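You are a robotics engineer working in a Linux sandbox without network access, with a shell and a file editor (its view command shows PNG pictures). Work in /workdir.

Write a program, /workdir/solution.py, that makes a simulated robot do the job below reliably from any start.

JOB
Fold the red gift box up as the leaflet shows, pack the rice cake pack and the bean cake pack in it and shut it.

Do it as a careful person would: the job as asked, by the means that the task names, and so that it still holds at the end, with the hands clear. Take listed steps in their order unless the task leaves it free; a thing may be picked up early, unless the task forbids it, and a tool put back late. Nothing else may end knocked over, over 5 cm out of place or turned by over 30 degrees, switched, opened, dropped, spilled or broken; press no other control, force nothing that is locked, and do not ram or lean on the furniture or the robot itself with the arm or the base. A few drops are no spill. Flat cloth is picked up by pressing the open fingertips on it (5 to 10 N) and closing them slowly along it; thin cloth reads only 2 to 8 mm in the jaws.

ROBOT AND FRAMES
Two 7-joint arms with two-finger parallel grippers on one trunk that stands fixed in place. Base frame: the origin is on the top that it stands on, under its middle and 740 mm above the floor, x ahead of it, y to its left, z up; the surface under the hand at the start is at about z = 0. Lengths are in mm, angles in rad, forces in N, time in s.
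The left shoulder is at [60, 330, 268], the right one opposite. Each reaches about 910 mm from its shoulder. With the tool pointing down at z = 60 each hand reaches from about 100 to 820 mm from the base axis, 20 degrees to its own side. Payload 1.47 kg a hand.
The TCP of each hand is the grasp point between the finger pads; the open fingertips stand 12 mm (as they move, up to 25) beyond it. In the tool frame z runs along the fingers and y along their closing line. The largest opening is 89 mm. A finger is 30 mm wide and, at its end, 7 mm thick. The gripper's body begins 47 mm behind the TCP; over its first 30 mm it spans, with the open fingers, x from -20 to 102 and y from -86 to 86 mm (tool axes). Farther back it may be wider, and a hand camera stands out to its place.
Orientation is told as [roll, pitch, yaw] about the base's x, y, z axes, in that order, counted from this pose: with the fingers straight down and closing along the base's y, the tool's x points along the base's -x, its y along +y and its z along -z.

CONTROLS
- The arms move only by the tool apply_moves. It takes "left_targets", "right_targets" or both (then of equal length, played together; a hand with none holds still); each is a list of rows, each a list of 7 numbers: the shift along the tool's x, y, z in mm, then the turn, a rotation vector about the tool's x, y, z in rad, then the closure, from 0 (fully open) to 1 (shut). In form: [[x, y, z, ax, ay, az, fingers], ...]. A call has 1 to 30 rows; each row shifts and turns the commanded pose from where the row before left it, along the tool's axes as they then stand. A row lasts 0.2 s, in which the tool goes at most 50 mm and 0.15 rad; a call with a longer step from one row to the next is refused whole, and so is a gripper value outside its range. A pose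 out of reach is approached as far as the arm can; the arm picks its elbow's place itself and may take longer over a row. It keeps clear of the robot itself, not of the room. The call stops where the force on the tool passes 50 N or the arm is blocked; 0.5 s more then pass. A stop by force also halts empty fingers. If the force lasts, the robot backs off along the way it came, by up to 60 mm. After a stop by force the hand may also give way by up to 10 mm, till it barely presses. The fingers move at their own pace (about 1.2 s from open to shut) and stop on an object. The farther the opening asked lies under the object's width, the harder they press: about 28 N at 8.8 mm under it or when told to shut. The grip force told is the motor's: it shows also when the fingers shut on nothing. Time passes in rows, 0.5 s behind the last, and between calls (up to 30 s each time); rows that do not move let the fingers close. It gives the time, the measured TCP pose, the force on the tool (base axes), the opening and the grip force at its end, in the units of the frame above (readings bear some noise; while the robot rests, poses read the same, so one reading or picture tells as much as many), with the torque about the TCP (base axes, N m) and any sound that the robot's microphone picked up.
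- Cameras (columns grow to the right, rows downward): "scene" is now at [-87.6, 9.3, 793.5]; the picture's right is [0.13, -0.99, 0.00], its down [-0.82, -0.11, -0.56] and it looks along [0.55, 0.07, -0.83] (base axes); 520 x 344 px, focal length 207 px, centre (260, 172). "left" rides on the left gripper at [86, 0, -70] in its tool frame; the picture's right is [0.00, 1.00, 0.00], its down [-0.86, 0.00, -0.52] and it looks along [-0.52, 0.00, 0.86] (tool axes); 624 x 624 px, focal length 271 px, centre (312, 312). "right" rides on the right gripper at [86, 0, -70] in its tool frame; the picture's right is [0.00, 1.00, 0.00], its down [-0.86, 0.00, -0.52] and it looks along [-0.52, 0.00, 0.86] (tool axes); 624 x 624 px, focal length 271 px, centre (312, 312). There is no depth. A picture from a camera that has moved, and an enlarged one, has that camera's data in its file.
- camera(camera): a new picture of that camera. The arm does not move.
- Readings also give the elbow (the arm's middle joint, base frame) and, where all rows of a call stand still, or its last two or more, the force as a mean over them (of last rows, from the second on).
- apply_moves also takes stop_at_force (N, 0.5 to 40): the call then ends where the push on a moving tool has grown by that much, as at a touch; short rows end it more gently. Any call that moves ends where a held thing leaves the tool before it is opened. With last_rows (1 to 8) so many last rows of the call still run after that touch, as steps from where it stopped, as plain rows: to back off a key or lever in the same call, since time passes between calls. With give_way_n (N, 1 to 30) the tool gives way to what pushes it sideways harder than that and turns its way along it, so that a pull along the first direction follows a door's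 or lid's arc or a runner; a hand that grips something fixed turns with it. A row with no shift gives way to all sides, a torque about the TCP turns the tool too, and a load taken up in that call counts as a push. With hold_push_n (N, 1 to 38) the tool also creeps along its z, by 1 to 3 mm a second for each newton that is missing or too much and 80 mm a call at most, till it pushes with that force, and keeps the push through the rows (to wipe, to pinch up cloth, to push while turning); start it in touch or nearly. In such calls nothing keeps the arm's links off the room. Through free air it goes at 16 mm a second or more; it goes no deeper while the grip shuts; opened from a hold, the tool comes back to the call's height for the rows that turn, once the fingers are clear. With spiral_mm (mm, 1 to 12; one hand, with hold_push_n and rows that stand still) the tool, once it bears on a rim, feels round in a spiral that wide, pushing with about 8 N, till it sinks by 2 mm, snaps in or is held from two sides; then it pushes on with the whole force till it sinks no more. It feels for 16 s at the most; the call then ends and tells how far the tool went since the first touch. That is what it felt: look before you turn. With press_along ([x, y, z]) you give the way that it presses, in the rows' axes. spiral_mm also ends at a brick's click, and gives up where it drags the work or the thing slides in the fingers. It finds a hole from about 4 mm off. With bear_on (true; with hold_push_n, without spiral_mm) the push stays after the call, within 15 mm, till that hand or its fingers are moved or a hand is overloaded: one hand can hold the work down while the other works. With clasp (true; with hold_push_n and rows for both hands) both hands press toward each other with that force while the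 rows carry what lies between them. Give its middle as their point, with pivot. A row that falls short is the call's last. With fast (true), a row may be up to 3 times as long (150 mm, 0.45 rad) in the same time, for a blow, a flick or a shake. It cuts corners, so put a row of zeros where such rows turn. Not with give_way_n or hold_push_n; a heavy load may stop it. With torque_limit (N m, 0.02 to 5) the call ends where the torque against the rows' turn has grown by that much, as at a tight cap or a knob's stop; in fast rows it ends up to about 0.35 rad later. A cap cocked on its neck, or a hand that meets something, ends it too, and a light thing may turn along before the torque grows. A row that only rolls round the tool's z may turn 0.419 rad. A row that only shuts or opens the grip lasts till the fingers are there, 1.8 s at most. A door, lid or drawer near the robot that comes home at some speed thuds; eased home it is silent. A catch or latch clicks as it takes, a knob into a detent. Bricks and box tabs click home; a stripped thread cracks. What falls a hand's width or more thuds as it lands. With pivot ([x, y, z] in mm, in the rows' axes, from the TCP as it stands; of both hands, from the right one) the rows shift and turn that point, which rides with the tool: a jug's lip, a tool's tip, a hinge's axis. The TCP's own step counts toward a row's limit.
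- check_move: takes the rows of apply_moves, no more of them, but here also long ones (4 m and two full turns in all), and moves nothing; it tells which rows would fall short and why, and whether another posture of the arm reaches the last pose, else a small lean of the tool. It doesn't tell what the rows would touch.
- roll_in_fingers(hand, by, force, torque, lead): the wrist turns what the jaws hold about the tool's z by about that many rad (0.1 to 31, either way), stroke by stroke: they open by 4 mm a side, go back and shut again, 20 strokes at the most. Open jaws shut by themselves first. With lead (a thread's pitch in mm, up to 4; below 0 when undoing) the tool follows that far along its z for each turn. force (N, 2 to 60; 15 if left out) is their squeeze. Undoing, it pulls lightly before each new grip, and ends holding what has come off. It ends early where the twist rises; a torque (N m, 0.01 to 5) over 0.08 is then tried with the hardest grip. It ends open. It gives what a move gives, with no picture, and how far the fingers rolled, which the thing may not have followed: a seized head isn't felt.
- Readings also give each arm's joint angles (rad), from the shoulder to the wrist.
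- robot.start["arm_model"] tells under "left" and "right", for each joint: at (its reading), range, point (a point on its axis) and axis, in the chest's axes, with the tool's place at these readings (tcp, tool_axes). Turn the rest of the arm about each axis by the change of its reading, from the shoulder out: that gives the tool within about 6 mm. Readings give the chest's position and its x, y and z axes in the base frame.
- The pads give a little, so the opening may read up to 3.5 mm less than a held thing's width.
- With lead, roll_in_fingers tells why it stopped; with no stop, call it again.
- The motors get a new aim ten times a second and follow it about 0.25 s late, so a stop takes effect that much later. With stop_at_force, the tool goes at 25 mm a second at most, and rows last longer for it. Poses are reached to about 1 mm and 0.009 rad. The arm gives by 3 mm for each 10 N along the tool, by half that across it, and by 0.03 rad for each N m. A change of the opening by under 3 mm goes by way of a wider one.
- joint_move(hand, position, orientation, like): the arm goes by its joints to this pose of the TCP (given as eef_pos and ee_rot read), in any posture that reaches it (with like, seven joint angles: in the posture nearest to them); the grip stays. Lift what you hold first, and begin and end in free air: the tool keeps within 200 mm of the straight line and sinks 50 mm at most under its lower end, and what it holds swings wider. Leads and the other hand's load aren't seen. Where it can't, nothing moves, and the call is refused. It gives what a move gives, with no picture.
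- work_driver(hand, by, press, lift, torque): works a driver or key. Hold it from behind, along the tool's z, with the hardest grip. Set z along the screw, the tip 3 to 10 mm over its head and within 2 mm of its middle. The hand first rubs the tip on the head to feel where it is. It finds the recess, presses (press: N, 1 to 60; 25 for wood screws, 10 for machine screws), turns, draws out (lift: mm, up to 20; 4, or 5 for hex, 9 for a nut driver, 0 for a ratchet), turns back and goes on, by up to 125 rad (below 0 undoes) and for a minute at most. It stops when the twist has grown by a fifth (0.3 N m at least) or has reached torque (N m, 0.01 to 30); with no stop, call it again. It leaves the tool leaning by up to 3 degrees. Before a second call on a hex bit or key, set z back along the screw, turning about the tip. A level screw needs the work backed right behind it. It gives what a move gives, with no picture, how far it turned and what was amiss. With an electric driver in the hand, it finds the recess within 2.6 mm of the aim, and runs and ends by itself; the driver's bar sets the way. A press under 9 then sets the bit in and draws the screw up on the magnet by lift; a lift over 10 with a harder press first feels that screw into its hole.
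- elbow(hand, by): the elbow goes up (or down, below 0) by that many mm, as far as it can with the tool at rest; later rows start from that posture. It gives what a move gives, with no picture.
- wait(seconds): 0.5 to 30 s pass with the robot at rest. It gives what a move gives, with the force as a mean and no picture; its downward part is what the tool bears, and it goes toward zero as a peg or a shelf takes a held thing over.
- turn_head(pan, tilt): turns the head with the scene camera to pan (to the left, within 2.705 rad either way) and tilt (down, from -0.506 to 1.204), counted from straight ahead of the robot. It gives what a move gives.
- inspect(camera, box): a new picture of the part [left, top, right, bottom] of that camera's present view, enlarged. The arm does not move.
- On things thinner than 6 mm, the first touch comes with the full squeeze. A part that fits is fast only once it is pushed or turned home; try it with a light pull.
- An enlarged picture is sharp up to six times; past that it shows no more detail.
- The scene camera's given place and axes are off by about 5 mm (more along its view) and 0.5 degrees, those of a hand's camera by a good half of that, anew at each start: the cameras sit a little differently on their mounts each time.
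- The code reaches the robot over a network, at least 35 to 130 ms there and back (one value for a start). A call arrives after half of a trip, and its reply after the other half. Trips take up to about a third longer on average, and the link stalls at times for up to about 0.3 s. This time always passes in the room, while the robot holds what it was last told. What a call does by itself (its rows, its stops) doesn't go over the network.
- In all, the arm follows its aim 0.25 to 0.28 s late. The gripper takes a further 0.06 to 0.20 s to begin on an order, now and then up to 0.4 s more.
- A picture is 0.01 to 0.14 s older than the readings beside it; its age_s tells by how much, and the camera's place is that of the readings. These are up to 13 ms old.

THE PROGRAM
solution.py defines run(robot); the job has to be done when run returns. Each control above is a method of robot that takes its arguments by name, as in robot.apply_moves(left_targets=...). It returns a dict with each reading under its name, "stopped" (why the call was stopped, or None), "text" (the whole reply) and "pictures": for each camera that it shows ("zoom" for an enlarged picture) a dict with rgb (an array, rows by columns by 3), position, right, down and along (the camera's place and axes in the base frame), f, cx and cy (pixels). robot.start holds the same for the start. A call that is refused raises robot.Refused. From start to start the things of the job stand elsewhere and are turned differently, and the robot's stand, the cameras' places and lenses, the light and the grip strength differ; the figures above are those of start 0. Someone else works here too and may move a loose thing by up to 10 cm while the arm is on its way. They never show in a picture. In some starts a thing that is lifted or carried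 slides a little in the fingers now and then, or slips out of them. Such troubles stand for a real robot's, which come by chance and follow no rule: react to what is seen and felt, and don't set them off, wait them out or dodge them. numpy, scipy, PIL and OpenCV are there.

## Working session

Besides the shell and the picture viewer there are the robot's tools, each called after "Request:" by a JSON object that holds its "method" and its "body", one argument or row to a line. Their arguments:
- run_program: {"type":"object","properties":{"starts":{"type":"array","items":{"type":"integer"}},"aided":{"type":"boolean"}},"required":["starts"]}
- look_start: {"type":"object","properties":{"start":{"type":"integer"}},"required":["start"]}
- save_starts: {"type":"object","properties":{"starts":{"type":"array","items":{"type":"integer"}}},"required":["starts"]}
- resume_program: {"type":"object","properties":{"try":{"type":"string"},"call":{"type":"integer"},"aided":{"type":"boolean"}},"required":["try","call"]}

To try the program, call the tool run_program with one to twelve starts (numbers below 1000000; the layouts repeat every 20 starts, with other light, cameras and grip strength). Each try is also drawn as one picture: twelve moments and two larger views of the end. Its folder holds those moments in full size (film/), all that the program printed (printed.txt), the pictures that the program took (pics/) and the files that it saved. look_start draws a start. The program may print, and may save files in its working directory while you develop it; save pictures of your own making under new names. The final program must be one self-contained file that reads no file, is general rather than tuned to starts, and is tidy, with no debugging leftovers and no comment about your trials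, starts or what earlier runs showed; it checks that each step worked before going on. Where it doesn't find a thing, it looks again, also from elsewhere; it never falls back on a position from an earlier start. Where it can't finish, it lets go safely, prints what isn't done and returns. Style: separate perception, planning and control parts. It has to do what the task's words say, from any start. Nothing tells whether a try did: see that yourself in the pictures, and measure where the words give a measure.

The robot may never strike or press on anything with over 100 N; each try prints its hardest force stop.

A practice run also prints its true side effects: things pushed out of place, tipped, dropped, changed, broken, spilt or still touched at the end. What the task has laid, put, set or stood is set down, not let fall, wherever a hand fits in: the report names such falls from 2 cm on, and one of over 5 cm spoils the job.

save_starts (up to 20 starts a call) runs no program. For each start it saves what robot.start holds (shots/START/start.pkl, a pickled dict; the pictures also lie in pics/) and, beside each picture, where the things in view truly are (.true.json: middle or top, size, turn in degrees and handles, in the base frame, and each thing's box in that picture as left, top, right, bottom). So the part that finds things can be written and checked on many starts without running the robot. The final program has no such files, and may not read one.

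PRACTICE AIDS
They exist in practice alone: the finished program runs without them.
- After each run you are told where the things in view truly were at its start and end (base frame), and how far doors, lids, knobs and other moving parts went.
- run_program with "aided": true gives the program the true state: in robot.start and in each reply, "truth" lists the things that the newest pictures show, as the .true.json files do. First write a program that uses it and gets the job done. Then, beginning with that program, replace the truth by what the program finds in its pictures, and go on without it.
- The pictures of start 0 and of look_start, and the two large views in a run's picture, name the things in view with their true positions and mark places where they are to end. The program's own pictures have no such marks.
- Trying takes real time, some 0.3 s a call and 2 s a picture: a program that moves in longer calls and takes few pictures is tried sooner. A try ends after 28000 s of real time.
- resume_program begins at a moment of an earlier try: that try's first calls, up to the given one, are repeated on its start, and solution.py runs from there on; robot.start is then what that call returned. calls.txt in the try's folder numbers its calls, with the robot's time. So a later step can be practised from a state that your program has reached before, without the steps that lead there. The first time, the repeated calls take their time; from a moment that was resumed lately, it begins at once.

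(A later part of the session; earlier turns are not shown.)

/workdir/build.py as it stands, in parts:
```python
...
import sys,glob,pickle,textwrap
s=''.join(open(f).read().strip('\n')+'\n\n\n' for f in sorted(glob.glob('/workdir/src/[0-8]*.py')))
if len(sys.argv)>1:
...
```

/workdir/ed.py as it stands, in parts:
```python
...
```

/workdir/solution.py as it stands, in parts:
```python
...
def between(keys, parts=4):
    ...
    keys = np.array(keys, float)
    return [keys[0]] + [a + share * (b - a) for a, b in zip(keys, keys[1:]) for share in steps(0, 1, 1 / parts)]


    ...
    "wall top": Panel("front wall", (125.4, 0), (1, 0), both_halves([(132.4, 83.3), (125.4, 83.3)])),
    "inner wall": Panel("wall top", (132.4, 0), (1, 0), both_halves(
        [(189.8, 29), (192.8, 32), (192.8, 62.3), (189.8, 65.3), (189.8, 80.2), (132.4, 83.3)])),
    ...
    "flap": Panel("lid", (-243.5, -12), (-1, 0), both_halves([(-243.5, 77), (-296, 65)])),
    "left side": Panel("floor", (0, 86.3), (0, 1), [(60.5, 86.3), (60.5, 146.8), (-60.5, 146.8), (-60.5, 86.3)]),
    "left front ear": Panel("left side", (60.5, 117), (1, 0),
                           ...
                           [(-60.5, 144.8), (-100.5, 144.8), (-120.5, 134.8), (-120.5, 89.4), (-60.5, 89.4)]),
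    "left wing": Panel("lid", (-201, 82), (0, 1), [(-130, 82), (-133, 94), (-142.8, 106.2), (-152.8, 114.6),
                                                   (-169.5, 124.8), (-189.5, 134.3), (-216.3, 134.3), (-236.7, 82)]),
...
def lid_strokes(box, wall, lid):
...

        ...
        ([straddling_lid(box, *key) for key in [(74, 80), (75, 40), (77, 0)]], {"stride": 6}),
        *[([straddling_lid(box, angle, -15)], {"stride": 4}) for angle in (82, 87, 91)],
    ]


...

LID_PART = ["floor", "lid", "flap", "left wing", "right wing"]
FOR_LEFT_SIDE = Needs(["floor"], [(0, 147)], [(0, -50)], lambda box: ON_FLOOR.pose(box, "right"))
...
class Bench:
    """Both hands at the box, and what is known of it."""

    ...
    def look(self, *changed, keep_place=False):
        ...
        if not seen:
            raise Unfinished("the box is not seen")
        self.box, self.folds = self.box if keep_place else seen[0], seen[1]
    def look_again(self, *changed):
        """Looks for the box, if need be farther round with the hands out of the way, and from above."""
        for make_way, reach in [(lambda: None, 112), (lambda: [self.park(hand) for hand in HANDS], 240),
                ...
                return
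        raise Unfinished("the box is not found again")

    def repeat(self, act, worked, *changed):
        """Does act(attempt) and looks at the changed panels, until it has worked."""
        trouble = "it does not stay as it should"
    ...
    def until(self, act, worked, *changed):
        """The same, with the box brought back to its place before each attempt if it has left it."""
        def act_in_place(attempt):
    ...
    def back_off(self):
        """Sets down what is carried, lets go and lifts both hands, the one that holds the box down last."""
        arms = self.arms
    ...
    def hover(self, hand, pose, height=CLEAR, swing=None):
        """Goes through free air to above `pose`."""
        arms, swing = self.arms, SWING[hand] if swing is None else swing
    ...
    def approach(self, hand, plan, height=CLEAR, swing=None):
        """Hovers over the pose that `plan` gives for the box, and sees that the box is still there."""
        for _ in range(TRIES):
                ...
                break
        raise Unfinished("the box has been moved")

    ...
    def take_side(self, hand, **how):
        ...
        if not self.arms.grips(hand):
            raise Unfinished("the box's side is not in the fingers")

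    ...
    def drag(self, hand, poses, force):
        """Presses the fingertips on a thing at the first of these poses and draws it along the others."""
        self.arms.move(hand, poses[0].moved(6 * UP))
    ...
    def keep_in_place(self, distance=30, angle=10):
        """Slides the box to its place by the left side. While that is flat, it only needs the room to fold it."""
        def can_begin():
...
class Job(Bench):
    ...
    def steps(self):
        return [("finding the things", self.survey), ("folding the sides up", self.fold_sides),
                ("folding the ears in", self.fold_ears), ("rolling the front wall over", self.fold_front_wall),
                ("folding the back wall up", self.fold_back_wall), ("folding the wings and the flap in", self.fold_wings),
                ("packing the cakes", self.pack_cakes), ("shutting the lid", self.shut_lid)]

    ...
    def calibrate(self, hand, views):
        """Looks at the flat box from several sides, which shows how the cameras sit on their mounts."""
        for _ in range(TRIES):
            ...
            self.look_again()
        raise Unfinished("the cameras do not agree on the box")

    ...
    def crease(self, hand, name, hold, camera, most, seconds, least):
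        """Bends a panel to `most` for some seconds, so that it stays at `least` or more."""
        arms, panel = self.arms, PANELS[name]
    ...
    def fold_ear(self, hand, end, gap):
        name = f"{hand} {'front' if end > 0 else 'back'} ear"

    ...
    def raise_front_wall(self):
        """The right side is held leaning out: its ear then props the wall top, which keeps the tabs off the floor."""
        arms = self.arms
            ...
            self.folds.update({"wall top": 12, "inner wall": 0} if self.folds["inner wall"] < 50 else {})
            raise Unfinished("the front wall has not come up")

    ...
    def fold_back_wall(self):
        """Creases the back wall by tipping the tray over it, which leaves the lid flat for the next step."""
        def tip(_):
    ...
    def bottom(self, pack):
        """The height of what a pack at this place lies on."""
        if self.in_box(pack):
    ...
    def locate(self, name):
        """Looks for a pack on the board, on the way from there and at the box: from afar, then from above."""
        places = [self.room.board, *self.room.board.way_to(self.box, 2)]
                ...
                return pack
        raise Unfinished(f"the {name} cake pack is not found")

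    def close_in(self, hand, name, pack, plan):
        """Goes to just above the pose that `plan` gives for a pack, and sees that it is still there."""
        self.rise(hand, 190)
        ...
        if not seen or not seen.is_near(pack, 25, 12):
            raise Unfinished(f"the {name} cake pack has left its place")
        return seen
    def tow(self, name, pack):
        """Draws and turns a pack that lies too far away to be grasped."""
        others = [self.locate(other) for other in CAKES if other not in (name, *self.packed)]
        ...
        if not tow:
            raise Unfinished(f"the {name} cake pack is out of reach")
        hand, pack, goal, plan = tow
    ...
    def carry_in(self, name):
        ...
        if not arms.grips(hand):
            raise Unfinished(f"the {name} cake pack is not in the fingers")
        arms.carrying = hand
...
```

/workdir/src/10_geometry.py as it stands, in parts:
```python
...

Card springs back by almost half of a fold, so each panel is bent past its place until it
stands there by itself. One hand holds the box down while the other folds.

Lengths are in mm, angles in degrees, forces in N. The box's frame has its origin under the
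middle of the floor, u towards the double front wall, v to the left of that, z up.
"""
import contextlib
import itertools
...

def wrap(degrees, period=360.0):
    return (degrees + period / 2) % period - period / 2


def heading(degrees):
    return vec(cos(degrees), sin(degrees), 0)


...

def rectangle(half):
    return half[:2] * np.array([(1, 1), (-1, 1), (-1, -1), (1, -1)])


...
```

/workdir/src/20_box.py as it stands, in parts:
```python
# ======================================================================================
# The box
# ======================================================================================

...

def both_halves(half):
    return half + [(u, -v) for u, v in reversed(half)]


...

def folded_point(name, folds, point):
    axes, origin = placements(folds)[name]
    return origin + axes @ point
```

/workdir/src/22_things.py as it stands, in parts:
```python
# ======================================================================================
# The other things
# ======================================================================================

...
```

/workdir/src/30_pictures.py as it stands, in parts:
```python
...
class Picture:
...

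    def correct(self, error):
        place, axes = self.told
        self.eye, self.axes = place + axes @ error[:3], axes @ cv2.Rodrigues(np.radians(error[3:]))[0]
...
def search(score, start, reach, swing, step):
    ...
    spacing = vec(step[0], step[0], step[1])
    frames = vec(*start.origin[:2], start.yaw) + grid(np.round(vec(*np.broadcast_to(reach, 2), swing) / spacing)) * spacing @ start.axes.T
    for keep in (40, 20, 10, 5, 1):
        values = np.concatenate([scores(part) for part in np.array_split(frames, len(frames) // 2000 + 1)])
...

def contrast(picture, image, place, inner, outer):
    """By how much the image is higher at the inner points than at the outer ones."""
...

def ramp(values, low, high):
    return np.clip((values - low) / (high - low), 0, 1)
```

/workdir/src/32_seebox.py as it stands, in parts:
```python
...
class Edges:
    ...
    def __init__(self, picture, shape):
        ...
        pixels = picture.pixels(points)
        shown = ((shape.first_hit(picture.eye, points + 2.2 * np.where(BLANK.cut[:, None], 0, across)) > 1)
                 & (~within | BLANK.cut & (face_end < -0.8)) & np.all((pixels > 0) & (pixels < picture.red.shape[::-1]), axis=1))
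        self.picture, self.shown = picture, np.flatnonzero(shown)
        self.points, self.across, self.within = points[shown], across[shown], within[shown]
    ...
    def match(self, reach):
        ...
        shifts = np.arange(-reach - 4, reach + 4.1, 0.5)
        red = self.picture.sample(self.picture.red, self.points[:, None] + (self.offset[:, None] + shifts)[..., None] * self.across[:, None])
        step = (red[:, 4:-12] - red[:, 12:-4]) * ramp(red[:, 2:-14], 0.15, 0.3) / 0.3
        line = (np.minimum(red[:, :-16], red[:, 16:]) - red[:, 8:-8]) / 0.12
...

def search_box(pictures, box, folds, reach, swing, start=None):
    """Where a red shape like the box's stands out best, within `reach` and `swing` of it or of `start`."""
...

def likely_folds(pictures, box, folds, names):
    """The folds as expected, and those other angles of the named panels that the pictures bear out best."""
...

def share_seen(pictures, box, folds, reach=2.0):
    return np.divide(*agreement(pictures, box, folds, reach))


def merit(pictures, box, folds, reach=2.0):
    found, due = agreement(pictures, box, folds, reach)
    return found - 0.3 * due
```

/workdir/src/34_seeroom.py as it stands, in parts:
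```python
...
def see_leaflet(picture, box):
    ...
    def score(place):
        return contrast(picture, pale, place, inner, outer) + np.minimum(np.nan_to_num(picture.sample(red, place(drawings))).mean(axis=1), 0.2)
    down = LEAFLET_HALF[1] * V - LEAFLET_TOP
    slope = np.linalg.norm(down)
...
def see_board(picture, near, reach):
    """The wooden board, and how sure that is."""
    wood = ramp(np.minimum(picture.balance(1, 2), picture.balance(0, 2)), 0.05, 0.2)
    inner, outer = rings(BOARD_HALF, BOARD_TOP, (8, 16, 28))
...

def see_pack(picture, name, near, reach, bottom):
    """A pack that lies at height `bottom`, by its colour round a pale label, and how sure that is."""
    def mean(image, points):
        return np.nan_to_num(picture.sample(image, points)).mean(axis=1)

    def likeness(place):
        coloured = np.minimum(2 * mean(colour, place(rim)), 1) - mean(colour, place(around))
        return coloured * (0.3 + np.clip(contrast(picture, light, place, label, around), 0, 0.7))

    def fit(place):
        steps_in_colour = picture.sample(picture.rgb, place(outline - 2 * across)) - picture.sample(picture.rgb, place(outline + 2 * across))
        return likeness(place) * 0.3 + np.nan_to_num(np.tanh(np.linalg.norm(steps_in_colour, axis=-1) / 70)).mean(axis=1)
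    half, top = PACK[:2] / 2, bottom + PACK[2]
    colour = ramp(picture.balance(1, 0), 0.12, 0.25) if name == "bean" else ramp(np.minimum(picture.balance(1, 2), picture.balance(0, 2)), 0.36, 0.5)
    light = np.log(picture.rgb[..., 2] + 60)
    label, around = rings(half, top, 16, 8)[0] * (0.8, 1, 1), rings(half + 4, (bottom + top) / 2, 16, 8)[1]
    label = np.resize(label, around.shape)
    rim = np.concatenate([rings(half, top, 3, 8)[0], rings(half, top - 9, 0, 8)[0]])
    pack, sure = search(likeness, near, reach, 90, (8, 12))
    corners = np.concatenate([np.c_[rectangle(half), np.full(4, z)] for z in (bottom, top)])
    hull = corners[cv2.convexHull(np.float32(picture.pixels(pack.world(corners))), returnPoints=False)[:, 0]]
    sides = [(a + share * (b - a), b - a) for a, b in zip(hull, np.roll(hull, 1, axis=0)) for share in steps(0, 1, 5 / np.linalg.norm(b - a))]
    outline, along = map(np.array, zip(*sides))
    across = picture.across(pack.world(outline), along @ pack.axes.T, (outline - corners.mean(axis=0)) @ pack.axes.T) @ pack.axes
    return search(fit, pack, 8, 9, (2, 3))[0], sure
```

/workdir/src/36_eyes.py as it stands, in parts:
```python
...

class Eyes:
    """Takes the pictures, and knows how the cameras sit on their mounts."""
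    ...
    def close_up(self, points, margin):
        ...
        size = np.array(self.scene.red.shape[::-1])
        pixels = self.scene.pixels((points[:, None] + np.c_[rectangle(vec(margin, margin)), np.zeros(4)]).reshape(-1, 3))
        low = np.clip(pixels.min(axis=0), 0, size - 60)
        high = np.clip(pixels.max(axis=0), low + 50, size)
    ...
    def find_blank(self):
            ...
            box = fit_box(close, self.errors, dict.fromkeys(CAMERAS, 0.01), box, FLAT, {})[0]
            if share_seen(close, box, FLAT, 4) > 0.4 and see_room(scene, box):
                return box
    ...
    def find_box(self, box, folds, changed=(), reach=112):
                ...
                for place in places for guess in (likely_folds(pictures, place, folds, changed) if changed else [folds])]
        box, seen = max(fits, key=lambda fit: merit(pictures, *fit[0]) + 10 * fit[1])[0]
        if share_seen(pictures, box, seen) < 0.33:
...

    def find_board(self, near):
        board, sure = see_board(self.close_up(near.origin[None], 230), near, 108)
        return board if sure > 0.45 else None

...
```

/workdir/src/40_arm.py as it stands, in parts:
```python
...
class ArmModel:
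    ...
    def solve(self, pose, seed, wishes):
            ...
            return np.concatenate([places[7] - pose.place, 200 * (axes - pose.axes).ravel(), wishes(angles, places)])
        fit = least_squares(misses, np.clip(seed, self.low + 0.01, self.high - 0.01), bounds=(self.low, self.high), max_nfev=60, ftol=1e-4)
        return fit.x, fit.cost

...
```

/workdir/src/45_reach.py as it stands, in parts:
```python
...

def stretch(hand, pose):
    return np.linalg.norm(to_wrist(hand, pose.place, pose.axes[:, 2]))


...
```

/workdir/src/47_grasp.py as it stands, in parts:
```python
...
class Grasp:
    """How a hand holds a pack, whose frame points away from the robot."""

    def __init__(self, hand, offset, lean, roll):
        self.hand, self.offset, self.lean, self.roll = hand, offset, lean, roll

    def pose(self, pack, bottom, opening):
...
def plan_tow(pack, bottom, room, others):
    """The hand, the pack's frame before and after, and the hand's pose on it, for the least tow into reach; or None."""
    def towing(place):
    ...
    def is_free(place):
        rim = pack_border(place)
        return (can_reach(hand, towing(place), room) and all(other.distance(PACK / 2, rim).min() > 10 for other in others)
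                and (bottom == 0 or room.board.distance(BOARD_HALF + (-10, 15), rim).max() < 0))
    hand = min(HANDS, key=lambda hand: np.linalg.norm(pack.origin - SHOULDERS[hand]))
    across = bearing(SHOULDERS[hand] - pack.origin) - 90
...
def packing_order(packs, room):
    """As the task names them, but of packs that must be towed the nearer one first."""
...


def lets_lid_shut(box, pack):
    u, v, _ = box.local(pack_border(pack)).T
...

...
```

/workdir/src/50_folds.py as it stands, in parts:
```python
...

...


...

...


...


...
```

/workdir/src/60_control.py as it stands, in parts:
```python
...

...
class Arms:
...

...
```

```bash
cd /workdir && cat > e1.py <<'E'
from ed import *
sub('10','''Card springs back by almost half of a fold, so each panel is bent past its place until it
stands there by itself. One hand holds the box down while the other folds.
''','''Card springs back by almost half of a fold, so each panel is bent past its place until it
stands there by itself. One hand holds the box down while the other folds.

Perception fits a model of the folded blank to the pictures. Planning turns what it sees into
poses of the hands, and control drives the arms through them. The job looks after each of its
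steps, and does it again if it has not worked.
''')
sub('10','''def wrap(degrees, period=360.0):
''','''def wrap(degrees, period=360.0):
    """The same angle, as near to 0 as can be."""
''')
sub('10','''def heading(degrees):
''','''def heading(degrees):
    """The level direction that has this bearing."""
''')
sub('10','''def rectangle(half):
''','''def rectangle(half):
    """The corners of a rectangle of this half length and half width."""
''')
sub('20','''# The box
''','''# The things: the box
''')
sub('20','''def both_halves(half):
''','''def both_halves(half):
    """A whole outline from its left half."""
''')
sub('20','''def folded_point(name, folds, point):
''','''def folded_point(name, folds, point):
    """Where the folds take a point of the named panel."""
''')
sub('22','# The other things\n','# The things: packs, board and leaflet\n')
sub('30','''    frames = vec(*start.origin[:2], start.yaw) + grid(np.round(vec(*np.broadcast_to(reach, 2), swing) / spacing)) * spacing @ start.axes.T
''','''    extent = np.round(vec(*np.broadcast_to(reach, 2), swing) / spacing)
    frames = vec(*start.origin[:2], start.yaw) + grid(extent) * spacing @ start.axes.T
''')
sub('30','''def ramp(values, low, high):
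''','''def ramp(values, low, high):
    """0 up to `low`, rising to 1 at `high`."""
''')
sub('30','''    def correct(self, error):
''','''    def yellow(self):
        return np.minimum(self.balance(0, 2), self.balance(1, 2))

    def correct(self, error):
''')
sub('32','''        shown = ((shape.first_hit(picture.eye, points + 2.2 * np.where(BLANK.cut[:, None], 0, across)) > 1)
                 & (~within | BLANK.cut & (face_end < -0.8)) & np.all((pixels > 0) & (pixels < picture.red.shape[::-1]), axis=1))
''','''        in_picture = np.all((pixels > 0) & (pixels < picture.red.shape[::-1]), axis=1)
        in_sight = shape.first_hit(picture.eye, points + 2.2 * np.where(BLANK.cut[:, None], 0, across)) > 1
        shown = in_picture & in_sight & (~within | BLANK.cut & (face_end < -0.8))
''')
sub('32','''        red = self.picture.sample(self.picture.red, self.points[:, None] + (self.offset[:, None] + shifts)[..., None] * self.across[:, None])
''','''        profiles = self.points[:, None] + (self.offset[:, None] + shifts)[..., None] * self.across[:, None]
        red = self.picture.sample(self.picture.red, profiles)
''')
cut('32','def search_box','def likely_folds','''def search_box(pictures, box, folds, reach, swing):
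    """Where a red shape like the box's stands out best, within `reach` and `swing` of it."""
    shape, templates = Shape(box, folds), []
    for edges in (Edges(picture, shape) for picture in pictures):
        points, across = edges.points[~edges.within][::3], edges.across[~edges.within][::3]
        depth = np.resize((5, 10, 16), len(points))[:, None]
        if len(points):
            templates.append((edges.picture, ramp(edges.picture.red, 0.1, 0.4),
                              box.local(points - depth * across), box.local(points + depth * across)))

    def score(place):
        return sum(contrast(picture, red, place, inner, outer) for picture, red, inner, outer in templates)
    return search(score, box, reach, swing, (16, 6))[0] if templates else box


''')
sub('32','''def share_seen(pictures, box, folds, reach=2.0):
''','''def share_seen(pictures, box, folds, reach=2.0):
    """The share of the box's borders that the pictures bear out."""
''')
sub('32','''def merit(pictures, box, folds, reach=2.0):
''','''def merit(pictures, box, folds, reach=2.0):
    """Compares shapes: borders that are seen count for one, those that are missing against it."""
''')
sub('34','''        return contrast(picture, pale, place, inner, outer) + np.minimum(np.nan_to_num(picture.sample(red, place(drawings))).mean(axis=1), 0.2)
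''','''        return contrast(picture, pale, place, inner, outer) + np.minimum(mean_at(picture, red, place(drawings)), 0.2)
''')
sub('34','ramp(np.minimum(picture.balance(1, 2), picture.balance(0, 2)), 0.05, 0.2)','ramp(picture.yellow(), 0.05, 0.2)')
sub('30','''def contrast(''','''def mean_at(picture, image, points):
    """The image's mean over each row of this table of points."""
    return np.nan_to_num(picture.sample(image, points)).mean(axis=1)


def contrast(''')
cut('34','def see_pack',None,'''def see_pack(picture, name, near, reach, bottom):
    """A pack that lies at height `bottom`, by its colour round a pale label, and how sure that is."""
    def likeness(place):
        coloured = np.minimum(2 * mean_at(picture, colour, place(rim)), 1) - mean_at(picture, colour, place(around))
        return coloured * (0.3 + np.clip(contrast(picture, light, place, label, around), 0, 0.7))

    def fit(place):
        inner, outer = (picture.sample(picture.rgb, place(outline + by * across)) for by in (-2, 2))
        return likeness(place) * 0.3 + np.nan_to_num(np.tanh(np.linalg.norm(inner - outer, axis=-1) / 70)).mean(axis=1)
    half, top = PACK[:2] / 2, bottom + PACK[2]
    colour = ramp(picture.balance(1, 0), 0.12, 0.25) if name == "bean" else ramp(picture.yellow(), 0.36, 0.5)
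    light = np.log(picture.rgb[..., 2] + 60)
    around = rings(half + 4, (bottom + top) / 2, 16, 8)[1]
    label = np.resize(rings(half, top, 16, 8)[0] * (0.8, 1, 1), around.shape)
    rim = np.concatenate([rings(half, top, 3, 8)[0], rings(half, top - 9, 0, 8)[0]])
    pack, sure = search(likeness, near, reach, 90, (8, 12))
    outline, across = pack_outline(picture, pack, bottom)
    return search(fit, pack, 8, 9, (2, 3))[0], sure


def pack_outline(picture, pack, bottom):
    """Points along a pack's outline in a picture, and the way out across it at each; in the pack's frame."""
    corners = np.concatenate([np.c_[rectangle(PACK / 2), np.full(4, z)] for z in (bottom, bottom + PACK[2])])
    hull = corners[cv2.convexHull(np.float32(picture.pixels(pack.world(corners))), returnPoints=False)[:, 0]]
    sides = [(a + share * (b - a), b - a) for a, b in zip(hull, np.roll(hull, 1, axis=0))
             for share in steps(0, 1, 5 / np.linalg.norm(b - a))]
    outline, along = map(np.array, zip(*sides))
    outward = outline - corners.mean(axis=0)
    return outline, picture.across(pack.world(outline), along @ pack.axes.T, outward @ pack.axes.T) @ pack.axes
''')
sub('36','''        pixels = self.scene.pixels((points[:, None] + np.c_[rectangle(vec(margin, margin)), np.zeros(4)]).reshape(-1, 3))
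''','''        margins = np.c_[rectangle(vec(margin, margin)), np.zeros(4)]
        pixels = self.scene.pixels((points[:, None] + margins).reshape(-1, 3))
''')
cut('36','    def find_box','        box, seen = max','''    def find_box(self, box, folds, changed=(), reach=NEARBY):
        """The box's place, within `reach` of where it was, and the angles of the changed panels; or None."""
        pictures = [self.close_up(Shape(box, folds).points, 25 + 0.9 * (reach - NEARBY)), *map(self.take, HANDS)]
        loose = {name: 15 if name in changed else 3 if abs(angle) > 5 else 0.5 for name, angle in folds.items()}
        found = search_box(pictures, box, folds, reach, reach / 4)
        fits = [(fit_box(pictures, self.errors, self.unsure, place, guess, loose)[:2], guess is folds)
                for place in ([box] if box.is_near(found, 7, 3) else [box, found])
                for guess in (likely_folds(pictures, place, folds, changed) if changed else [folds])]
''')
sub('36','''class Eyes:''','''NEARBY, FARTHER = 112, 240


class Eyes:''')
sub('36','''    def find_board(self, near):
''','''    def find_board(self, near):
        """The board, near where it was, or None."""
''')
sub('40','''        fit = least_squares(misses, np.clip(seed, self.low + 0.01, self.high - 0.01), bounds=(self.low, self.high), max_nfev=60, ftol=1e-4)
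''','''        seed = np.clip(seed, self.low + 0.01, self.high - 0.01)
        fit = least_squares(misses, seed, bounds=(self.low, self.high), max_nfev=60, ftol=1e-4)
''')
sub('45','''def stretch(hand, pose):
''','''def stretch(hand, pose):
    """How far the wrist is from the shoulder."""
''')
sub('47','''    """How a hand holds a pack, whose frame points away from the robot."""
''','''    """How a hand holds a pack, whose frame points away from the robot.

    offset: how far short of the pack's middle. lean, roll: how far the hand leans back and to the left.
    """
''')
sub('47','''    """The hand, the pack's frame before and after, and the hand's pose on it, for the least tow into reach; or None."""''',
 '''    """The least tow into reach: the hand, the pack's frame before and after, and the hand's pose on it; or None."""''')
sub('47','''        return (can_reach(hand, towing(place), room) and all(other.distance(PACK / 2, rim).min() > 10 for other in others)
''','''        return (can_reach(hand, towing(place), room)
                and all(other.distance(PACK / 2, rim).min() > 10 for other in others)
''')
sub('47','''    return sorted(packs, key=lambda name: 0 if plan_grasp(packs[name], BOARD_TOP, room) else np.linalg.norm(packs[name].origin))
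''','''    def rank(name):
        return 0 if plan_grasp(packs[name], BOARD_TOP, room) else np.linalg.norm(packs[name].origin)
    return sorted(packs, key=rank)
''')
sub('47','''def lets_lid_shut(box, pack):
''','''def lets_lid_shut(box, pack):
    """Whether a pack lies inside the box, out of the way of the flap and the wings."""
''')
sub('50','''    """The left hand near the blank's middle, or farther out if the arm would have to fold too tightly at the start."""''',
 '''    """The left hand near the blank's middle, or farther out if the arm would fold too tightly at `start`."""''')
sub('50','''def on_wall_top(box, z):
''','''def on_wall_top(box, z):
    """The shut fingers over the right end of the wall top."""
''')
sub('50','''LID_GUIDES = [''','''# The angles of the lid and of the flap that lead the flap's edge in behind the front wall.
LID_GUIDES = [''')
sub('50','''def on_lid(wall, lid, along):
''','''def on_lid(wall, lid, along):
    """The point of the lid's outer face at `along` from its crease, when the back wall and the lid are folded so."""
''')
sub('60','''        self.note(self.robot.apply_moves(**{hand + "_targets": rows_along([aim] * 3)}, hold_push_n=float(np.linalg.norm(push)),
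                                         press_along=(unit(push) @ aim.axes).tolist(), bear_on=True))
''','''        self.note(self.robot.apply_moves(**{hand + "_targets": rows_along([aim] * 3)}, bear_on=True,
                                         hold_push_n=float(np.linalg.norm(push)),
                                         press_along=(unit(push) @ aim.axes).tolist()))
''')
sub('60','''def rows_along(poses):
''','''def rows_along(poses):
    """The rows of apply_moves that lead from each of these poses to the next."""
''')
E
cp -r src old/src_pre_tidy && python3 e1.py && awk 'length>120{print FILENAME": "$0}' src/[0-9]*.py
```

```text
src/50_folds.py:           for angle, radius in [(205, 45), (203, 53), (215, 51.5), (228, 50), (240, 48.5), (250, 47), (259, 45), (267, 43)]],
src/55_place.py:         cost = lack(from_edge(card), -10) + 10 * lack(room.from_board(card), 20) + 10 * lack(room.from_leaflet(card), 15)
src/70_job.py:         pose = self.approach(hand, lambda box: how.pose(box, hand), self.headroom(), how.swing if hand == "left" else 15)
src/70_job.py:         self.arms.move(hand, self.approach(hand, lambda box: gripping_side(box, hand, **how).opened(60), self.headroom()))
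src/70_job.py:         start, *slide = (at_edge(self.box, panel, camera, opening, gap, z) for gap, z in [(7, 10), (7, -0.5), (0, -0.5)])
src/70_job.py:         arms.move(hand, *[arms.aim[hand].moved(panel.length * ((cos(a) - 1) * out + sin(a) * UP)) for a in [2, *steps(0, angle, 5)]])
src/70_job.py:                 ("folding the back wall up", self.fold_back_wall), ("folding the wings and the flap in", self.fold_wings),
src/70_job.py:             arms.move(hand, *map(pushing, steps(far, far - 30, 15)), pushing(min(120, far - 30)).moved(0.4 * far * away + 16 * UP), stride=15)
src/70_job.py:         """Presses on the wall top until the tabs click in. The left hand keeps them over their slots, but must let them slide."""
src/70_job.py:             arms.move("left", *[tipping_tray(self.box, angle) for angle in steps(90, 45, 9)], tipping_tray(self.box, 45, 20))
src/70_job.py:         self.until(shut, lambda: self.folds["back wall"] + self.folds["lid"] > 175 and self.folds["flap"] > 60, "back wall", "lid", "flap")
```

```bash
cd /workdir && cat > e1.py <<'E'
from ed import *
cut('50','''    return [
        *[([pinching(angle, radius, 45''','def on_wall_top','''    over_corner = [(160, 40.5, 22), (177, 38.5, 18), (192, 38, 12), (203, 37.5, 6), (211, 37, 0)]
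    down_inside = [(205, 45), (203, 53), (215, 51.5), (228, 50), (240, 48.5), (250, 47), (259, 45), (267, 43)]
    return [
        *[([pinching(angle, radius, 45, lean)], {"stride": 8, "twist": 0.07}) for angle, radius, lean in over_corner],
        ([pinching(211, 36, slant) for slant in (37, 29, 21, 14, 7, 0)], {}),
        *[([pinching(angle, radius)], {"stride": 4}) for angle, radius in down_inside],
    ]


''')
sub('55','''        cost = lack(from_edge(card), -10) + 10 * lack(room.from_board(card), 20) + 10 * lack(room.from_leaflet(card), 15)
''','''        cost = lack(from_edge(card), -10) + 10 * (lack(room.from_board(card), 20) + lack(room.from_leaflet(card), 15))
''')
E
python3 e1.py; cat > src/70_job.py <<'E'
# ======================================================================================
# The job: moves that the steps share
# ======================================================================================

CLEAR, OVER_LEAFLET = 130.0, LEAFLET_TOP[2] + 45
SWING = {"left": 35.0, "right": 0.0}
PARKED = {"left": (330, 420), "right": (300, -290)}
TRIES = 4


class Bench:
    """Both hands at the box, and what is known of it."""

    def __init__(self, arms, eyes):
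        self.arms, self.eyes = arms, eyes
        self.box = self.place = self.room = self.holding = None
        self.folds = dict(FLAT)

    # ---- looking and checking

    def look(self, *changed, keep_place=False):
        seen = self.eyes.find_box(self.box, self.folds, changed)
        if not seen:
            raise Unfinished("the box is not seen")
        self.box, self.folds = self.box if keep_place else seen[0], seen[1]

    def look_again(self, *changed):
        """Looks for the box, if need be farther round with the hands out of the way, and from above."""
        for make_way, reach in [(lambda: None, NEARBY), (self.park, FARTHER), (lambda: self.stand_by("left"), FARTHER)]:
            make_way()
            seen = self.eyes.find_box(self.box, self.folds, changed, reach)
            if seen:
                self.box, self.folds = seen
                return
        raise Unfinished("the box is not found again")

    def repeat(self, act, worked, *changed):
        """Does act(attempt) and looks at the changed panels, until it has worked."""
        trouble = "the step does not have its effect"
        for attempt in range(TRIES):
            try:
                act(attempt)
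            except Unfinished as failure:
                trouble = failure
                self.back_off()
            self.look_again(*changed)
            if worked():
                return
        raise Unfinished(trouble)

    def until(self, act, worked, *changed):
        """The same, with the box brought back to its place before each attempt if it has left it."""
        def act_in_place(attempt):
            self.keep_in_place()
            act(attempt)
        self.repeat(act_in_place, worked, *changed)

    # ---- through free air

    def back_off(self):
        """Sets down what is carried, lets go and lifts both hands, the one that holds the box down last."""
        arms = self.arms
        for hand in sorted(HANDS, key=self.holds):
            with contextlib.suppress(Unfinished):
                if arms.carrying == hand:
                    arms.carrying = None
                    if arms.grips(hand):
                        arms.lower(hand, arms.aim[hand].tip()[2])
                if arms.grips(hand) or 2 < arms.pose(hand).opening < 25:
                    arms.grip(hand, np.clip(arms.pose(hand).opening + 12, 30, WIDE))
                self.rise(hand, self.headroom(), stride=12)

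    def headroom(self):
        """The height at which the fingertips clear the box."""
        return max(CLEAR, 35 + Shape(Frame(0, 0, 0), self.folds).points[:, 2].max())

    def rise(self, hand, height=CLEAR, **pace):
        aim = self.arms.aim[hand]
        if self.holds(hand):
            self.holding = None
        if aim.tip()[2] < height - 1:
            eased = Pose(self.arms.pose(hand).place, aim.axes, aim.opening)
            way = [eased] + [within_reach(hand, eased.moved(by * UP)) for by in steps(0, height - aim.tip()[2], 40)]
            try:
                self.arms.move(hand, *way, **pace)
            except OutOfReach:
                self.arms.swing_to(hand, way[-1], SWING[hand])

    def hover(self, hand, pose, height=CLEAR, swing=None):
        """Goes through free air to above `pose`."""
        arms, swing = self.arms, SWING[hand] if swing is None else swing
        gate = self.room and leaflet_gate(self.room, arms.aim[hand], pose, OVER_LEAFLET)
        self.rise(hand, min(height, 200) if gate else height)
        if gate:
            arms.swing_to(hand, gate, SWING[hand])
        arms.swing_to(hand, within_reach(hand, pose.moved(max(0.0, height - pose.tip()[2]) * UP)), swing)
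        if abs(arms.aim[hand].opening - pose.opening) > 1:
            arms.grip(hand, pose.opening)

    def approach(self, hand, plan, height=CLEAR, swing=None):
        """Hovers over the pose that `plan` gives for the box, and sees that the box is still there."""
        for _ in range(TRIES):
            pose = plan(self.box)
            self.hover(hand, pose, height, swing)
            self.look()
            off = np.linalg.norm(plan(self.box).place - pose.place)
            if off < 8:
                return plan(self.box)
            if off > 25:
                break
        raise Unfinished("the box has been moved")

    def wait_at(self, hand, pose, height):
        if np.linalg.norm(pose.place - self.arms.aim[hand].place) > 20:
            self.hover(hand, pose, height)

    def stand_by(self, hand):
        """Waits beside the box, where the hand's camera sees it."""
        self.wait_at(hand, hand_pose(self.box, (40, SIGN[hand] * 150, 200), 0), 200)

    def park(self, hands=HANDS):
        """Waits out of the scene camera's view of the table."""
        for hand in hands:
            pose = hand_pose(Frame(*PARKED[hand], 0), OVER_LEAFLET * UP, 0)
            self.wait_at(hand, pose, 200 if self.room else OVER_LEAFLET)

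    # ---- at the box

    def holds(self, hand):
        return bool(self.holding) and self.holding[0] == hand

    def hold(self, hand, how):
        """Holds the box down, until that hand is moved again."""
        if self.holding == (hand, how):
            return
        self.stand_by(OTHER[hand])
        swing = how.swing if hand == "left" else 15
        pose = self.approach(hand, lambda box: how.pose(box, hand), self.headroom(), swing)
        self.arms.move(hand, pose.moved(10 * UP))
        self.arms.move(hand, pose.moved(-3 * UP), stride=4)
        self.arms.press(hand, self.box.axes @ how.push, slack=3.5)
        self.arms.bear(hand, self.box.axes @ how.push)
        self.holding = hand, how

    def take_side(self, hand, **how):
        pose = self.approach(hand, lambda box: gripping_side(box, hand, **how).opened(60), self.headroom())
        self.arms.move(hand, pose)
        self.arms.grip(hand, 0)
        if not self.arms.grips(hand):
            raise Unfinished("the box's side is not in the fingers")

    def let_go(self, hand):
        self.arms.grip(hand, 50)
        self.rise(hand, self.headroom())

    def stroke(self, hand, strokes):
        for poses, pace in strokes:
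            self.arms.move(hand, *poses, **pace)

    def prise_up(self, hand, panel, camera, opening, angle):
        """Lifts a flat panel by the friction of a pad on its edge. The touch also tells where the box lies."""
        arms, out = self.arms, self.box.axes @ panel.out
        above, beside, touching = (at_edge(self.box, panel, camera, opening, gap, z)
                                   for gap, z in [(7, 10), (7, -0.5), (0, -0.5)])
        arms.move(hand, above)
        arms.move(hand, beside, touching, stride=4)
        arms.press(hand, -9.5 * out - 1.5 * UP, slack=6)
        self.box = self.box.shifted(*(arms.pose(hand).tip(out) - touching.tip(out)) @ out * panel.out[:2])
        arc = [panel.length * ((cos(by) - 1) * out + sin(by) * UP) for by in [2, *steps(0, angle, 5)]]
        arms.move(hand, *map(arms.aim[hand].moved, arc))
        arms.move(hand, arms.aim[hand].moved(29 * out), stride=12)

    # ---- sliding the box

    def drag(self, hand, poses, force):
        """Presses the fingertips on a thing at the first of these poses and draws it along the others."""
        self.arms.move(hand, poses[0].moved(6 * UP))
        self.arms.press(hand, -force * UP)
        deeper = self.arms.aim[hand].place - poses[0].place
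        self.arms.move(hand, *[pose.moved(deeper) for pose in poses[1:]], stride=10, twist=0.08)
        self.rise(hand, 60)

    def drag_blank(self, _):
        start = self.box
        self.park(["right"])
        self.approach("left", lambda box: dragging_blank(box, start), 80)
        self.drag("left", [dragging_blank(box, start) for box in [self.box] + self.box.way_to(self.place)], 8)

    def slide_tray(self, _):
        tilt = self.folds["floor"]
        self.stand_by("right")
        self.take_side("left", tilt=tilt)
        self.arms.move("left", *[gripping_side(box, "left", tilt=tilt) for box in self.box.way_to(self.place)])
        self.let_go("left")
        self.box = self.place

    def keep_in_place(self, distance=30, angle=10):
        """Slides the box to its place by the left side. While that is flat, it only needs the room to fold it."""
        def can_begin():
            return FOR_LEFT_SIDE.are_met(self.room, self.box, 200) or self.box.is_near(self.place, 20, 7)
        if self.folds["left side"] < 60:
            if not self.holding and not can_begin():
                self.repeat(self.drag_blank, can_begin)
        elif not self.box.is_near(self.place, distance, angle):
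            self.repeat(self.slide_tray, lambda: self.box.is_near(self.place, 12, 4))

    def make_room(self, needs):
        """Chooses the place for the next step, and brings the box there."""
        self.place = needs.best_place(self.room)
        if needs.are_met(self.room, self.box, 30):
            self.keep_in_place(20, 6)
        else:
            self.keep_in_place(8, 3)


# ======================================================================================
# The job: its steps
# ======================================================================================

ROUND_PACK, ON_PACK = PACK[1] + 11, PACK[1] - 8
CARRIED_AT = 80.0


class Job(Bench):
    """The leaflet's steps, with the packing before the last."""

    def __init__(self, arms, eyes):
        super().__init__(arms, eyes)
        self.packed = []

    def steps(self):
        return [
            ("finding the things", self.survey),
            ("folding the sides up", self.fold_sides),
            ("folding the ears in", self.fold_ears),
            ("rolling the front wall over", self.fold_front_wall),
            ("folding the back wall up", self.fold_back_wall),
            ("folding the wings and the flap in", self.fold_wings),
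            ("packing the cakes", self.pack_cakes),
            ("shutting the lid", self.shut_lid),
        ]

    # ---- finding the things

    def survey(self):
        self.park()
        self.box = blank = self.eyes.find_blank()
        self.room = self.eyes.find_room(blank)
        self.calibrate("left", [(70, 0, 75, 150), (-30, 0, 60, 110), (20, 10, -100, 150)])
        self.room = self.eyes.find_room(blank)
        self.make_room(FOR_RIGHT_SIDE)
        self.stand_by("left")
        self.calibrate("right", [(40, -50, 0, 150), (0, -70, 90, 130), (0, -50, -75, 130)])

    def calibrate(self, hand, views):
        """Looks at the flat box from several sides, which shows how the cameras sit on their mounts."""
        for _ in range(TRIES):
            pictures = [self.eyes.close_up(Shape(self.box, FLAT).points, 20)]
            for u, v, camera, height in views:
                self.hover(hand, hand_pose(self.box, (u, v, height), camera), 100)
                pictures.append(self.eyes.take(hand))
            if self.eyes.calibrate(pictures, self.box):
                self.look_again()
                return
            self.stand_by(hand)
            self.look_again()
        raise Unfinished("the cameras do not agree on the box")

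    # ---- folding

    def crease(self, hand, name, hold, camera, most, seconds, least):
        """Bends a panel to `most` for some seconds, so that it stays at `least` or more."""
        arms, panel = self.arms, PANELS[name]

        def bend(attempt):
            def pushing(angle):
                return pushing_panel(self.box, panel, bearing_off_stop, angle)
            self.hold(OTHER[hand], hold)
            bearing_off_stop = off_wrist_stop(hand, self.box, panel.outside(0, panel.length), camera)
            self.approach(hand, lambda _: pushing(20), self.headroom())
            far = most + 3 * attempt if self.folds[name] > least - 15 else most
            if self.folds[name] < 20:
                self.prise_up(hand, panel, bearing_off_stop, 55, 50)
            away = self.box.axes @ panel.out
            arms.move(hand, pushing(21).moved(8 * away), stride=12)
            arms.move(hand, *map(pushing, steps(11, far, 10)))
            arms.wait(seconds)
            clear = pushing(min(120, far - 30)).moved(0.4 * far * away + 16 * UP)
            arms.move(hand, *map(pushing, steps(far, far - 30, 15)), clear, stride=15)
            self.rise(hand, 100)
            self.folds[name] = least + 7
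        self.until(bend, lambda: self.folds[name] >= least, name)

    def fold_sides(self):
        for hand in HANDS:
            self.make_room(FOR_RIGHT_SIDE)
            self.crease(hand, hand + " side", ON_FLOOR, camera=0, most=140, seconds=4, least=70)

    def fold_ear(self, hand, end, gap):
        name = f"{hand} {'front' if end > 0 else 'back'} ear"

        def sweep_in(attempt):
            tight = gap - 2 * attempt if self.folds[name] > 70 else gap
            self.hold(OTHER[hand], ON_FLOOR)
            self.approach(hand, lambda box: ear_ways(box, hand, end, tight)[0][0], 85)
            (start, *sweep), (*back, up) = ear_ways(self.box, hand, end, tight)
            self.arms.move(hand, start)
            self.arms.move(hand, *sweep, stride=9)
            self.arms.wait(2)
            self.arms.move(hand, *back, stride=12)
            self.arms.move(hand, up)
            self.folds[name] = 89
        self.until(sweep_in, lambda: self.folds[name] >= 80, name)

    def fold_ears(self):
        for hand, needs, gap in (("right", FOR_RIGHT_SIDE, 19), ("left", FOR_LEFT_EARS, 16)):
            self.make_room(needs)
            for end in (1, -1):
                self.fold_ear(hand, end, gap)

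    def raise_front_wall(self):
        """The right side is held leaning out: its ear then props the wall top, which keeps the tabs off the floor."""
        arms = self.arms
        self.stand_by("left")
        self.take_side("right", u=-30, camera=180, splay=4)
        arms.move("right", arms.aim["right"].moved(-5 * UP))
        self.approach("left", lambda box: at_edge(box, inner_wall(), 90, WIDE, 7, 0), self.headroom(), swing=0)
        if self.folds["front wall"] < 10:
            self.prise_up("left", inner_wall(), 90, WIDE, 55)
        arms.grip("left", 0)
        is_rolled = self.folds["inner wall"] > 50
        self.stroke("left", raising_strokes(self.box, is_rolled))
        self.folds.update({"front wall": 90, "wall top": 33, "inner wall": max(44, self.folds["inner wall"])})
        self.look("front wall", keep_place=True)
        if self.folds["front wall"] < 70:
            if not is_rolled:
                self.folds.update({"wall top": 12, "inner wall": 0})
            raise Unfinished("the front wall has not come up")

    def lock_front_wall(self):
        """Presses on the wall top until the tabs click in.

        The left hand keeps them over their slots, but its pinch must be loose enough to let them slide.
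        """
        arms = self.arms
        self.let_go("right")
        arms.grip("left", 0)
        arms.move("right", on_wall_top(self.box, 110), on_wall_top(self.box, 76))
        arms.move("right", on_wall_top(self.box, 64), stride=4)
        for opening, force in ((8, 25), (8, 31), (11, 31), (5, 31), (9.5, 35)):
            if not arms.clicked:
                arms.grip("left", opening)
                arms.press("right", self.box.axes @ vec(-1, 0, -force))
        arms.grip("left", 30)
        arms.press("right", self.box.axes @ vec(-2, 0, -34))
        arms.wait(2)
        for hand in HANDS:
            self.rise(hand)

    def fold_front_wall(self):
        def roll(_):
            self.raise_front_wall()
            self.folds.update({"wall top": 40, "inner wall": 70})
            self.stroke("left", rolling_strokes(self.box))
            self.lock_front_wall()
            if self.arms.clicked:
                self.folds.update({"wall top": 87, "inner wall": 93, "left side": 89, "right side": 89})
        self.make_room(FOR_FRONT_WALL)
        self.arms.clicked = False
        self.until(roll, lambda: self.arms.clicked and self.folds["front wall"] > 84, "front wall")

    def fold_back_wall(self):
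        """Creases the back wall by tipping the tray over it, which leaves the lid flat for the next step."""
        arms = self.arms

        def tip(_):
            self.hold("right", ON_LID)
            arms.move("left", self.approach("left", lambda box: tipping_tray(box, 0, 10), self.headroom(), swing=0))
            for first in (-6, 26, 58):
                arms.move("left", *[tipping_tray(self.box, angle) for angle in steps(first, first + 32, 6)])
            arms.wait(2)
            back = [tipping_tray(self.box, angle) for angle in steps(90, 45, 9)]
            arms.move("left", *back, tipping_tray(self.box, 45, 20))
            self.stand_by("left")
            self.folds["floor"] = 40
        self.make_room(FOR_WINGS)
        self.until(tip, lambda: self.folds["floor"] > 28, "floor")

    def fold_wings(self):
        """Folds the wings and the flap, then lays the tray down again, which lifts the lid."""
        def lay_tray(_):
            self.stand_by("right")
            tilt = self.folds["floor"]
            self.approach("left", lambda box: laying_tray(box, tilt + 20), 190)
            for first, last in ((tilt + 26, 0.7 * tilt), (0.7 * tilt, 0)):
                self.arms.move("left", *[laying_tray(self.box, angle) for angle in steps(first, last, 6)])
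            self.rise("left")
            self.folds.update({"floor": 0, "back wall": self.folds["back wall"] + tilt - 3})
        self.crease("left", "left wing", ON_LID, camera=0, most=163, seconds=4, least=88)
        self.crease("right", "flap", ON_LID, camera=-90, most=100, seconds=0.5, least=40)
        self.crease("right", "right wing", ON_LID, camera=0, most=163, seconds=4, least=88)
        self.until(lay_tray, lambda: self.folds["floor"] < 5, "floor", "back wall")
        self.folds["floor"] = 0.0
        self.make_room(FOR_LID)

    # ---- packing

    def bottom(self, pack):
        """The height of what a pack at this place lies on."""
        if np.all(np.abs(self.box.local(pack.origin)[:2]) < (50, 70)):
            return CARD + PACK[2] * len(self.packed)
        return BOARD_TOP if self.room.from_board(pack.origin) < 0 else 0.0

    def locate(self, name):
        """Looks for a pack on the board, on the way from there and at the box: from afar, then from above."""
        self.park()
        self.room.board = self.eyes.find_board(self.room.board) or self.room.board
        places = [self.room.board, *self.room.board.way_to(self.box, 2)]
        for hand, place in itertools.product((None, "left"), places):
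            if hand:
                self.hover(hand, looking_at(hand, place), 190, swing=0)
            pack = self.eyes.find_pack(name, place, 170, self.bottom, hand)
            if pack:
                return pack
        raise Unfinished(f"the {name} cake pack is not found")

    def close_in(self, hand, name, pack, plan):
        """Goes to just above the pose that `plan` gives for a pack, and sees that it is still there."""
        self.rise(hand, 190)
        self.hover(hand, plan(pack), 90, swing=0)
        self.arms.move(hand, plan(pack).moved(45 * UP))
        seen = self.eyes.find_pack(name, pack, 40, self.bottom, hand)
        seen = seen and Frame(*seen.origin[:2], pack.yaw + wrap(seen.yaw - pack.yaw, 180))
        if not seen or not seen.is_near(pack, 25, 12):
            raise Unfinished(f"the {name} cake pack has left its place")
        return seen

    def tow(self, name, pack):
        """Draws and turns a pack that lies too far away to be grasped."""
        others = [self.locate(other) for other in CAKES if other not in (name, *self.packed)]
        tow = plan_tow(pack, self.bottom(pack), self.room, others)
        if not tow:
            raise Unfinished(f"the {name} cake pack is out of reach")
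        hand, pack, goal, plan = tow
        pack = self.close_in(hand, name, pack, plan)
        self.drag(hand, [plan(place) for place in [pack] + pack.way_to(goal)], 5)

    def pick_up(self, name):
        """Lifts a pack, and gives the grasp that holds it."""
        arms, pack = self.arms, self.locate(name)
        for _ in range(2):
            if not plan_grasp(pack, self.bottom(pack), self.room):
                self.tow(name, pack)
                pack = self.locate(name)
        bottom = self.bottom(pack)
        grasp = plan_grasp(pack, bottom, self.room)
        if not grasp:
            raise Unfinished(f"the {name} cake pack is out of reach")
        hand = grasp.hand
        pack = self.close_in(hand, name, facing_away(hand, pack), lambda place: grasp.pose(place, bottom, ROUND_PACK))
        arms.move(hand, grasp.pose(pack, bottom + 35, ROUND_PACK), grasp.pose(pack, bottom, ROUND_PACK), stride=15)
        arms.grip(hand, ON_PACK)
        if not arms.grips(hand):
            raise Unfinished(f"the {name} cake pack is not in the fingers")
        arms.carrying = hand
        self.rise(hand, CARRIED_AT + 5, stride=15)
        return grasp

    def set_in(self, name, grasp):
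        """Carries a pack to the box, sees how it lies in the fingers, and lowers it until it touches."""
        arms, hand = self.arms, grasp.hand
        self.approach(hand, lambda box: grasp.pose(grasp.place_in(box), CARRIED_AT, ON_PACK), CARRIED_AT)
        place = grasp.place_in(self.box)
        held = self.eyes.find_pack(name, place, 32, lambda _: CARRIED_AT, hand) or place
        arms.move(hand, grasp.pose(place.shifted(-place.local(held.origin)[0], 0), CARRIED_AT - 8, ON_PACK))
        arms.lower(hand, CARRIED_AT - self.bottom(place))
        arms.carrying = None
        arms.grip(hand, ROUND_PACK)
        self.rise(hand)

    def lies_in_box(self, name):
        self.park(["right"])
        self.hover("left", hand_pose(self.box, (-9, 0, CLEAR), -90, ROUND_PACK))
        pack = self.eyes.find_pack(name, self.box, 48, self.bottom, "left")
        return pack and lets_lid_shut(self.box, pack)

    def pack_cakes(self):
        packs = {name: self.locate(name) for name in CAKES}
        for name in packing_order(packs, self.room):
            self.until(lambda _: self.set_in(name, self.pick_up(name)), lambda: self.lies_in_box(name))
            self.packed.append(name)

    # ---- shutting

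    def shut_lid(self):
        def shut(_):
            self.hold("left", ON_RIM)
            self.look()
            strokes = lid_strokes(self.box, min(self.folds["back wall"], 60), min(self.folds["lid"], 50))
            if self.folds["lid"] > 70 and self.folds["flap"] > 75:
                strokes = seating_strokes(self.box)
            first = strokes[0][0][0]
            # The camera swings round where the left arm is out of its way.
            self.hover("right", Pose(self.arms.aim["right"].place, first.axes, first.opening))
            self.hover("right", first, self.headroom())
            self.stroke("right", strokes)
            self.arms.wait(3)
            for hand in ("right", "left"):
                self.stand_by(hand)
            self.folds.update({"back wall": 89, "lid": 91, "flap": 88})

        def is_shut():
            return self.folds["back wall"] + self.folds["lid"] > 175 and self.folds["flap"] > 60
        self.until(shut, is_shut, "back wall", "lid", "flap")
E
cat > e1.py <<'E'
from ed import *
sub('50','''        *[([straddling_lid(box, angle, -15)], {"stride": 4}) for angle in (82, 87, 91)],
    ]
''','''        *seating_strokes(box),
    ]


def seating_strokes(box):
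    """The poses and the pace of each stroke that presses the lid home, once the flap is in."""
    return [([straddling_lid(box, angle, -15)], {"stride": 4}) for angle in (82, 87, 91)]
''')
E
python3 e1.py; cat > src/90_run.py <<'E'
def run(robot):
    job = Job(Arms(robot), Eyes(robot))
    steps_left = job.steps()
    try:
        while steps_left:
            steps_left[0][1]()
            del steps_left[0]
        print("The box is folded, packed and shut.")
    except (Unfinished, robot.Refused) as failure:
        with contextlib.suppress(robot.Refused):
            job.back_off()
        print(f"Stopped, as {failure}. Not done: {', '.join(name for name, _ in steps_left)}.")
E
./build.py; awk 'length>120{print FILENAME": "$0}' solution.py; python3 -m pyflakes solution.py 2>&1 | head; python3 - <<'E'
import ast,re,collections
s=open('/workdir/solution.py').read(); t=ast.parse(s)
names=collections.Counter(re.findall(r'\w+',s))
for n in ast.walk(t):
    if isinstance(n,(ast.FunctionDef,ast.ClassDef)) and names[n.name]<2: print('unused',n.name)
    if isinstance(n,ast.Name) and isinstance(n.ctx,ast.Store) and names[n.id]<2: print('unused var',n.id)
    if isinstance(n,ast.FunctionDef):
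        used={x.id for x in ast.walk(n) if isinstance(x,ast.Name) and isinstance(x.ctx,ast.Load)}
        for a in n.args.args:
            if a.arg not in used and a.arg not in('self','_'): print('unused arg',n.name,a.arg)
        for x in ast.walk(n):
            if isinstance(x,ast.Name) and isinstance(x.ctx,ast.Store) and x.id not in used and x.id!='_': print('unused local',n.name,x.id)
import builtins
defined={n.name for n in ast.walk(t) if isinstance(n,(ast.FunctionDef,ast.ClassDef))}|{n.id for n in ast.walk(t) if isinstance(n,ast.Name) and isinstance(n.ctx,ast.Store)}|{n.arg for n in ast.walk(t) if isinstance(n,ast.arg)}|set(dir(builtins))
print({n.id for n in ast.walk(t) if isinstance(n,ast.Name)}-defined, names['ndimage'])
E
```

```text
python3.13: No module named pyflakes
unused run
{'least_squares', 'Rotation', 'np', 'cv2', 'itertools', 'contextlib', 're', 'failure'} 1
```

```bash
cd /workdir && sed -i '/^from scipy import ndimage$/d' src/10_geometry.py && cat > src/90_run.py <<'E'
def run(robot):
    job = Job(Arms(robot), Eyes(robot))
    names, actions = zip(*job.steps())
    for number, action in enumerate(actions):
        try:
            action()
        except Exception as failure:
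            # Whatever has gone wrong, the hands must not stay on the work.
            with contextlib.suppress(robot.Refused):
                job.back_off()
            print(f"Stopped: {failure}. Not done: {', '.join(names[number:])}.")
            return
    print("The box is folded, packed and shut.")
E
export OMP_NUM_THREADS=1 OPENBLAS_NUM_THREADS=1; ./build.py && python3 -c "import solution" && cat > /tmp/cmp.py <<'E'
import glob,pickle,numpy as np,cv2
def load(d):
    g={}; exec(''.join(open(f).read() for f in sorted(glob.glob(d+'/[0-8]*.py'))),g); return g
A,B=load('/workdir/old/src_pre_tidy'),load('/workdir/src')
P=[]
with open('/workdir/runs/062_start62/pics.pkl','rb') as f:
    while True:
        try: d=pickle.load(f)
        except EOFError: break
        d['pic']['rgb']=cv2.imdecode(d['pic']['rgb'],1); P.append(d)
for d in P:
    if 'find_pack' in d['stack']:
        m=d['meta']; o=[]
        for G in A,B:
            r=G['see_pack'](G['Picture'](d['cam'],d['pic'],m['errors'][d['cam']]),m['name'],G['Frame'](*m['near']),m['reach'],m['bottom']); o.append((*r[0].origin,r[0].yaw,r[1]))
        print(np.abs(np.subtract(*o)).max(),end=' ')
d=P[0]
for G in A,B:
    p=G['Picture']('scene',d['pic'],np.zeros(6)); b=G['search_box']([p],G['Frame'](380,100,0),G['FLAT'],(260,340),72); R=G['see_room'](p,b); print(b.origin,R.leaflet.origin,R.board.origin,G['FOR_WINGS'].best_place(R).origin)
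E
python3 /tmp/cmp.py
```

```text
0.0 0.0 0.0 0.0 0.0 0.0 0.0 0.0 0.0 0.0 0.0 0.0 0.0 0.0 0.0 0.0 [393. 159.   0.] [ 347.33052798 -107.83454834    0.        ] [756.41905222 127.98898545   0.        ] [482.81878009 182.05842289   0.        ]
[393. 159.   0.] [ 347.33052798 -107.83454834    0.        ] [756.41905222 127.98898545   0.        ] [482.81878009 182.05842289   0.        ]
```

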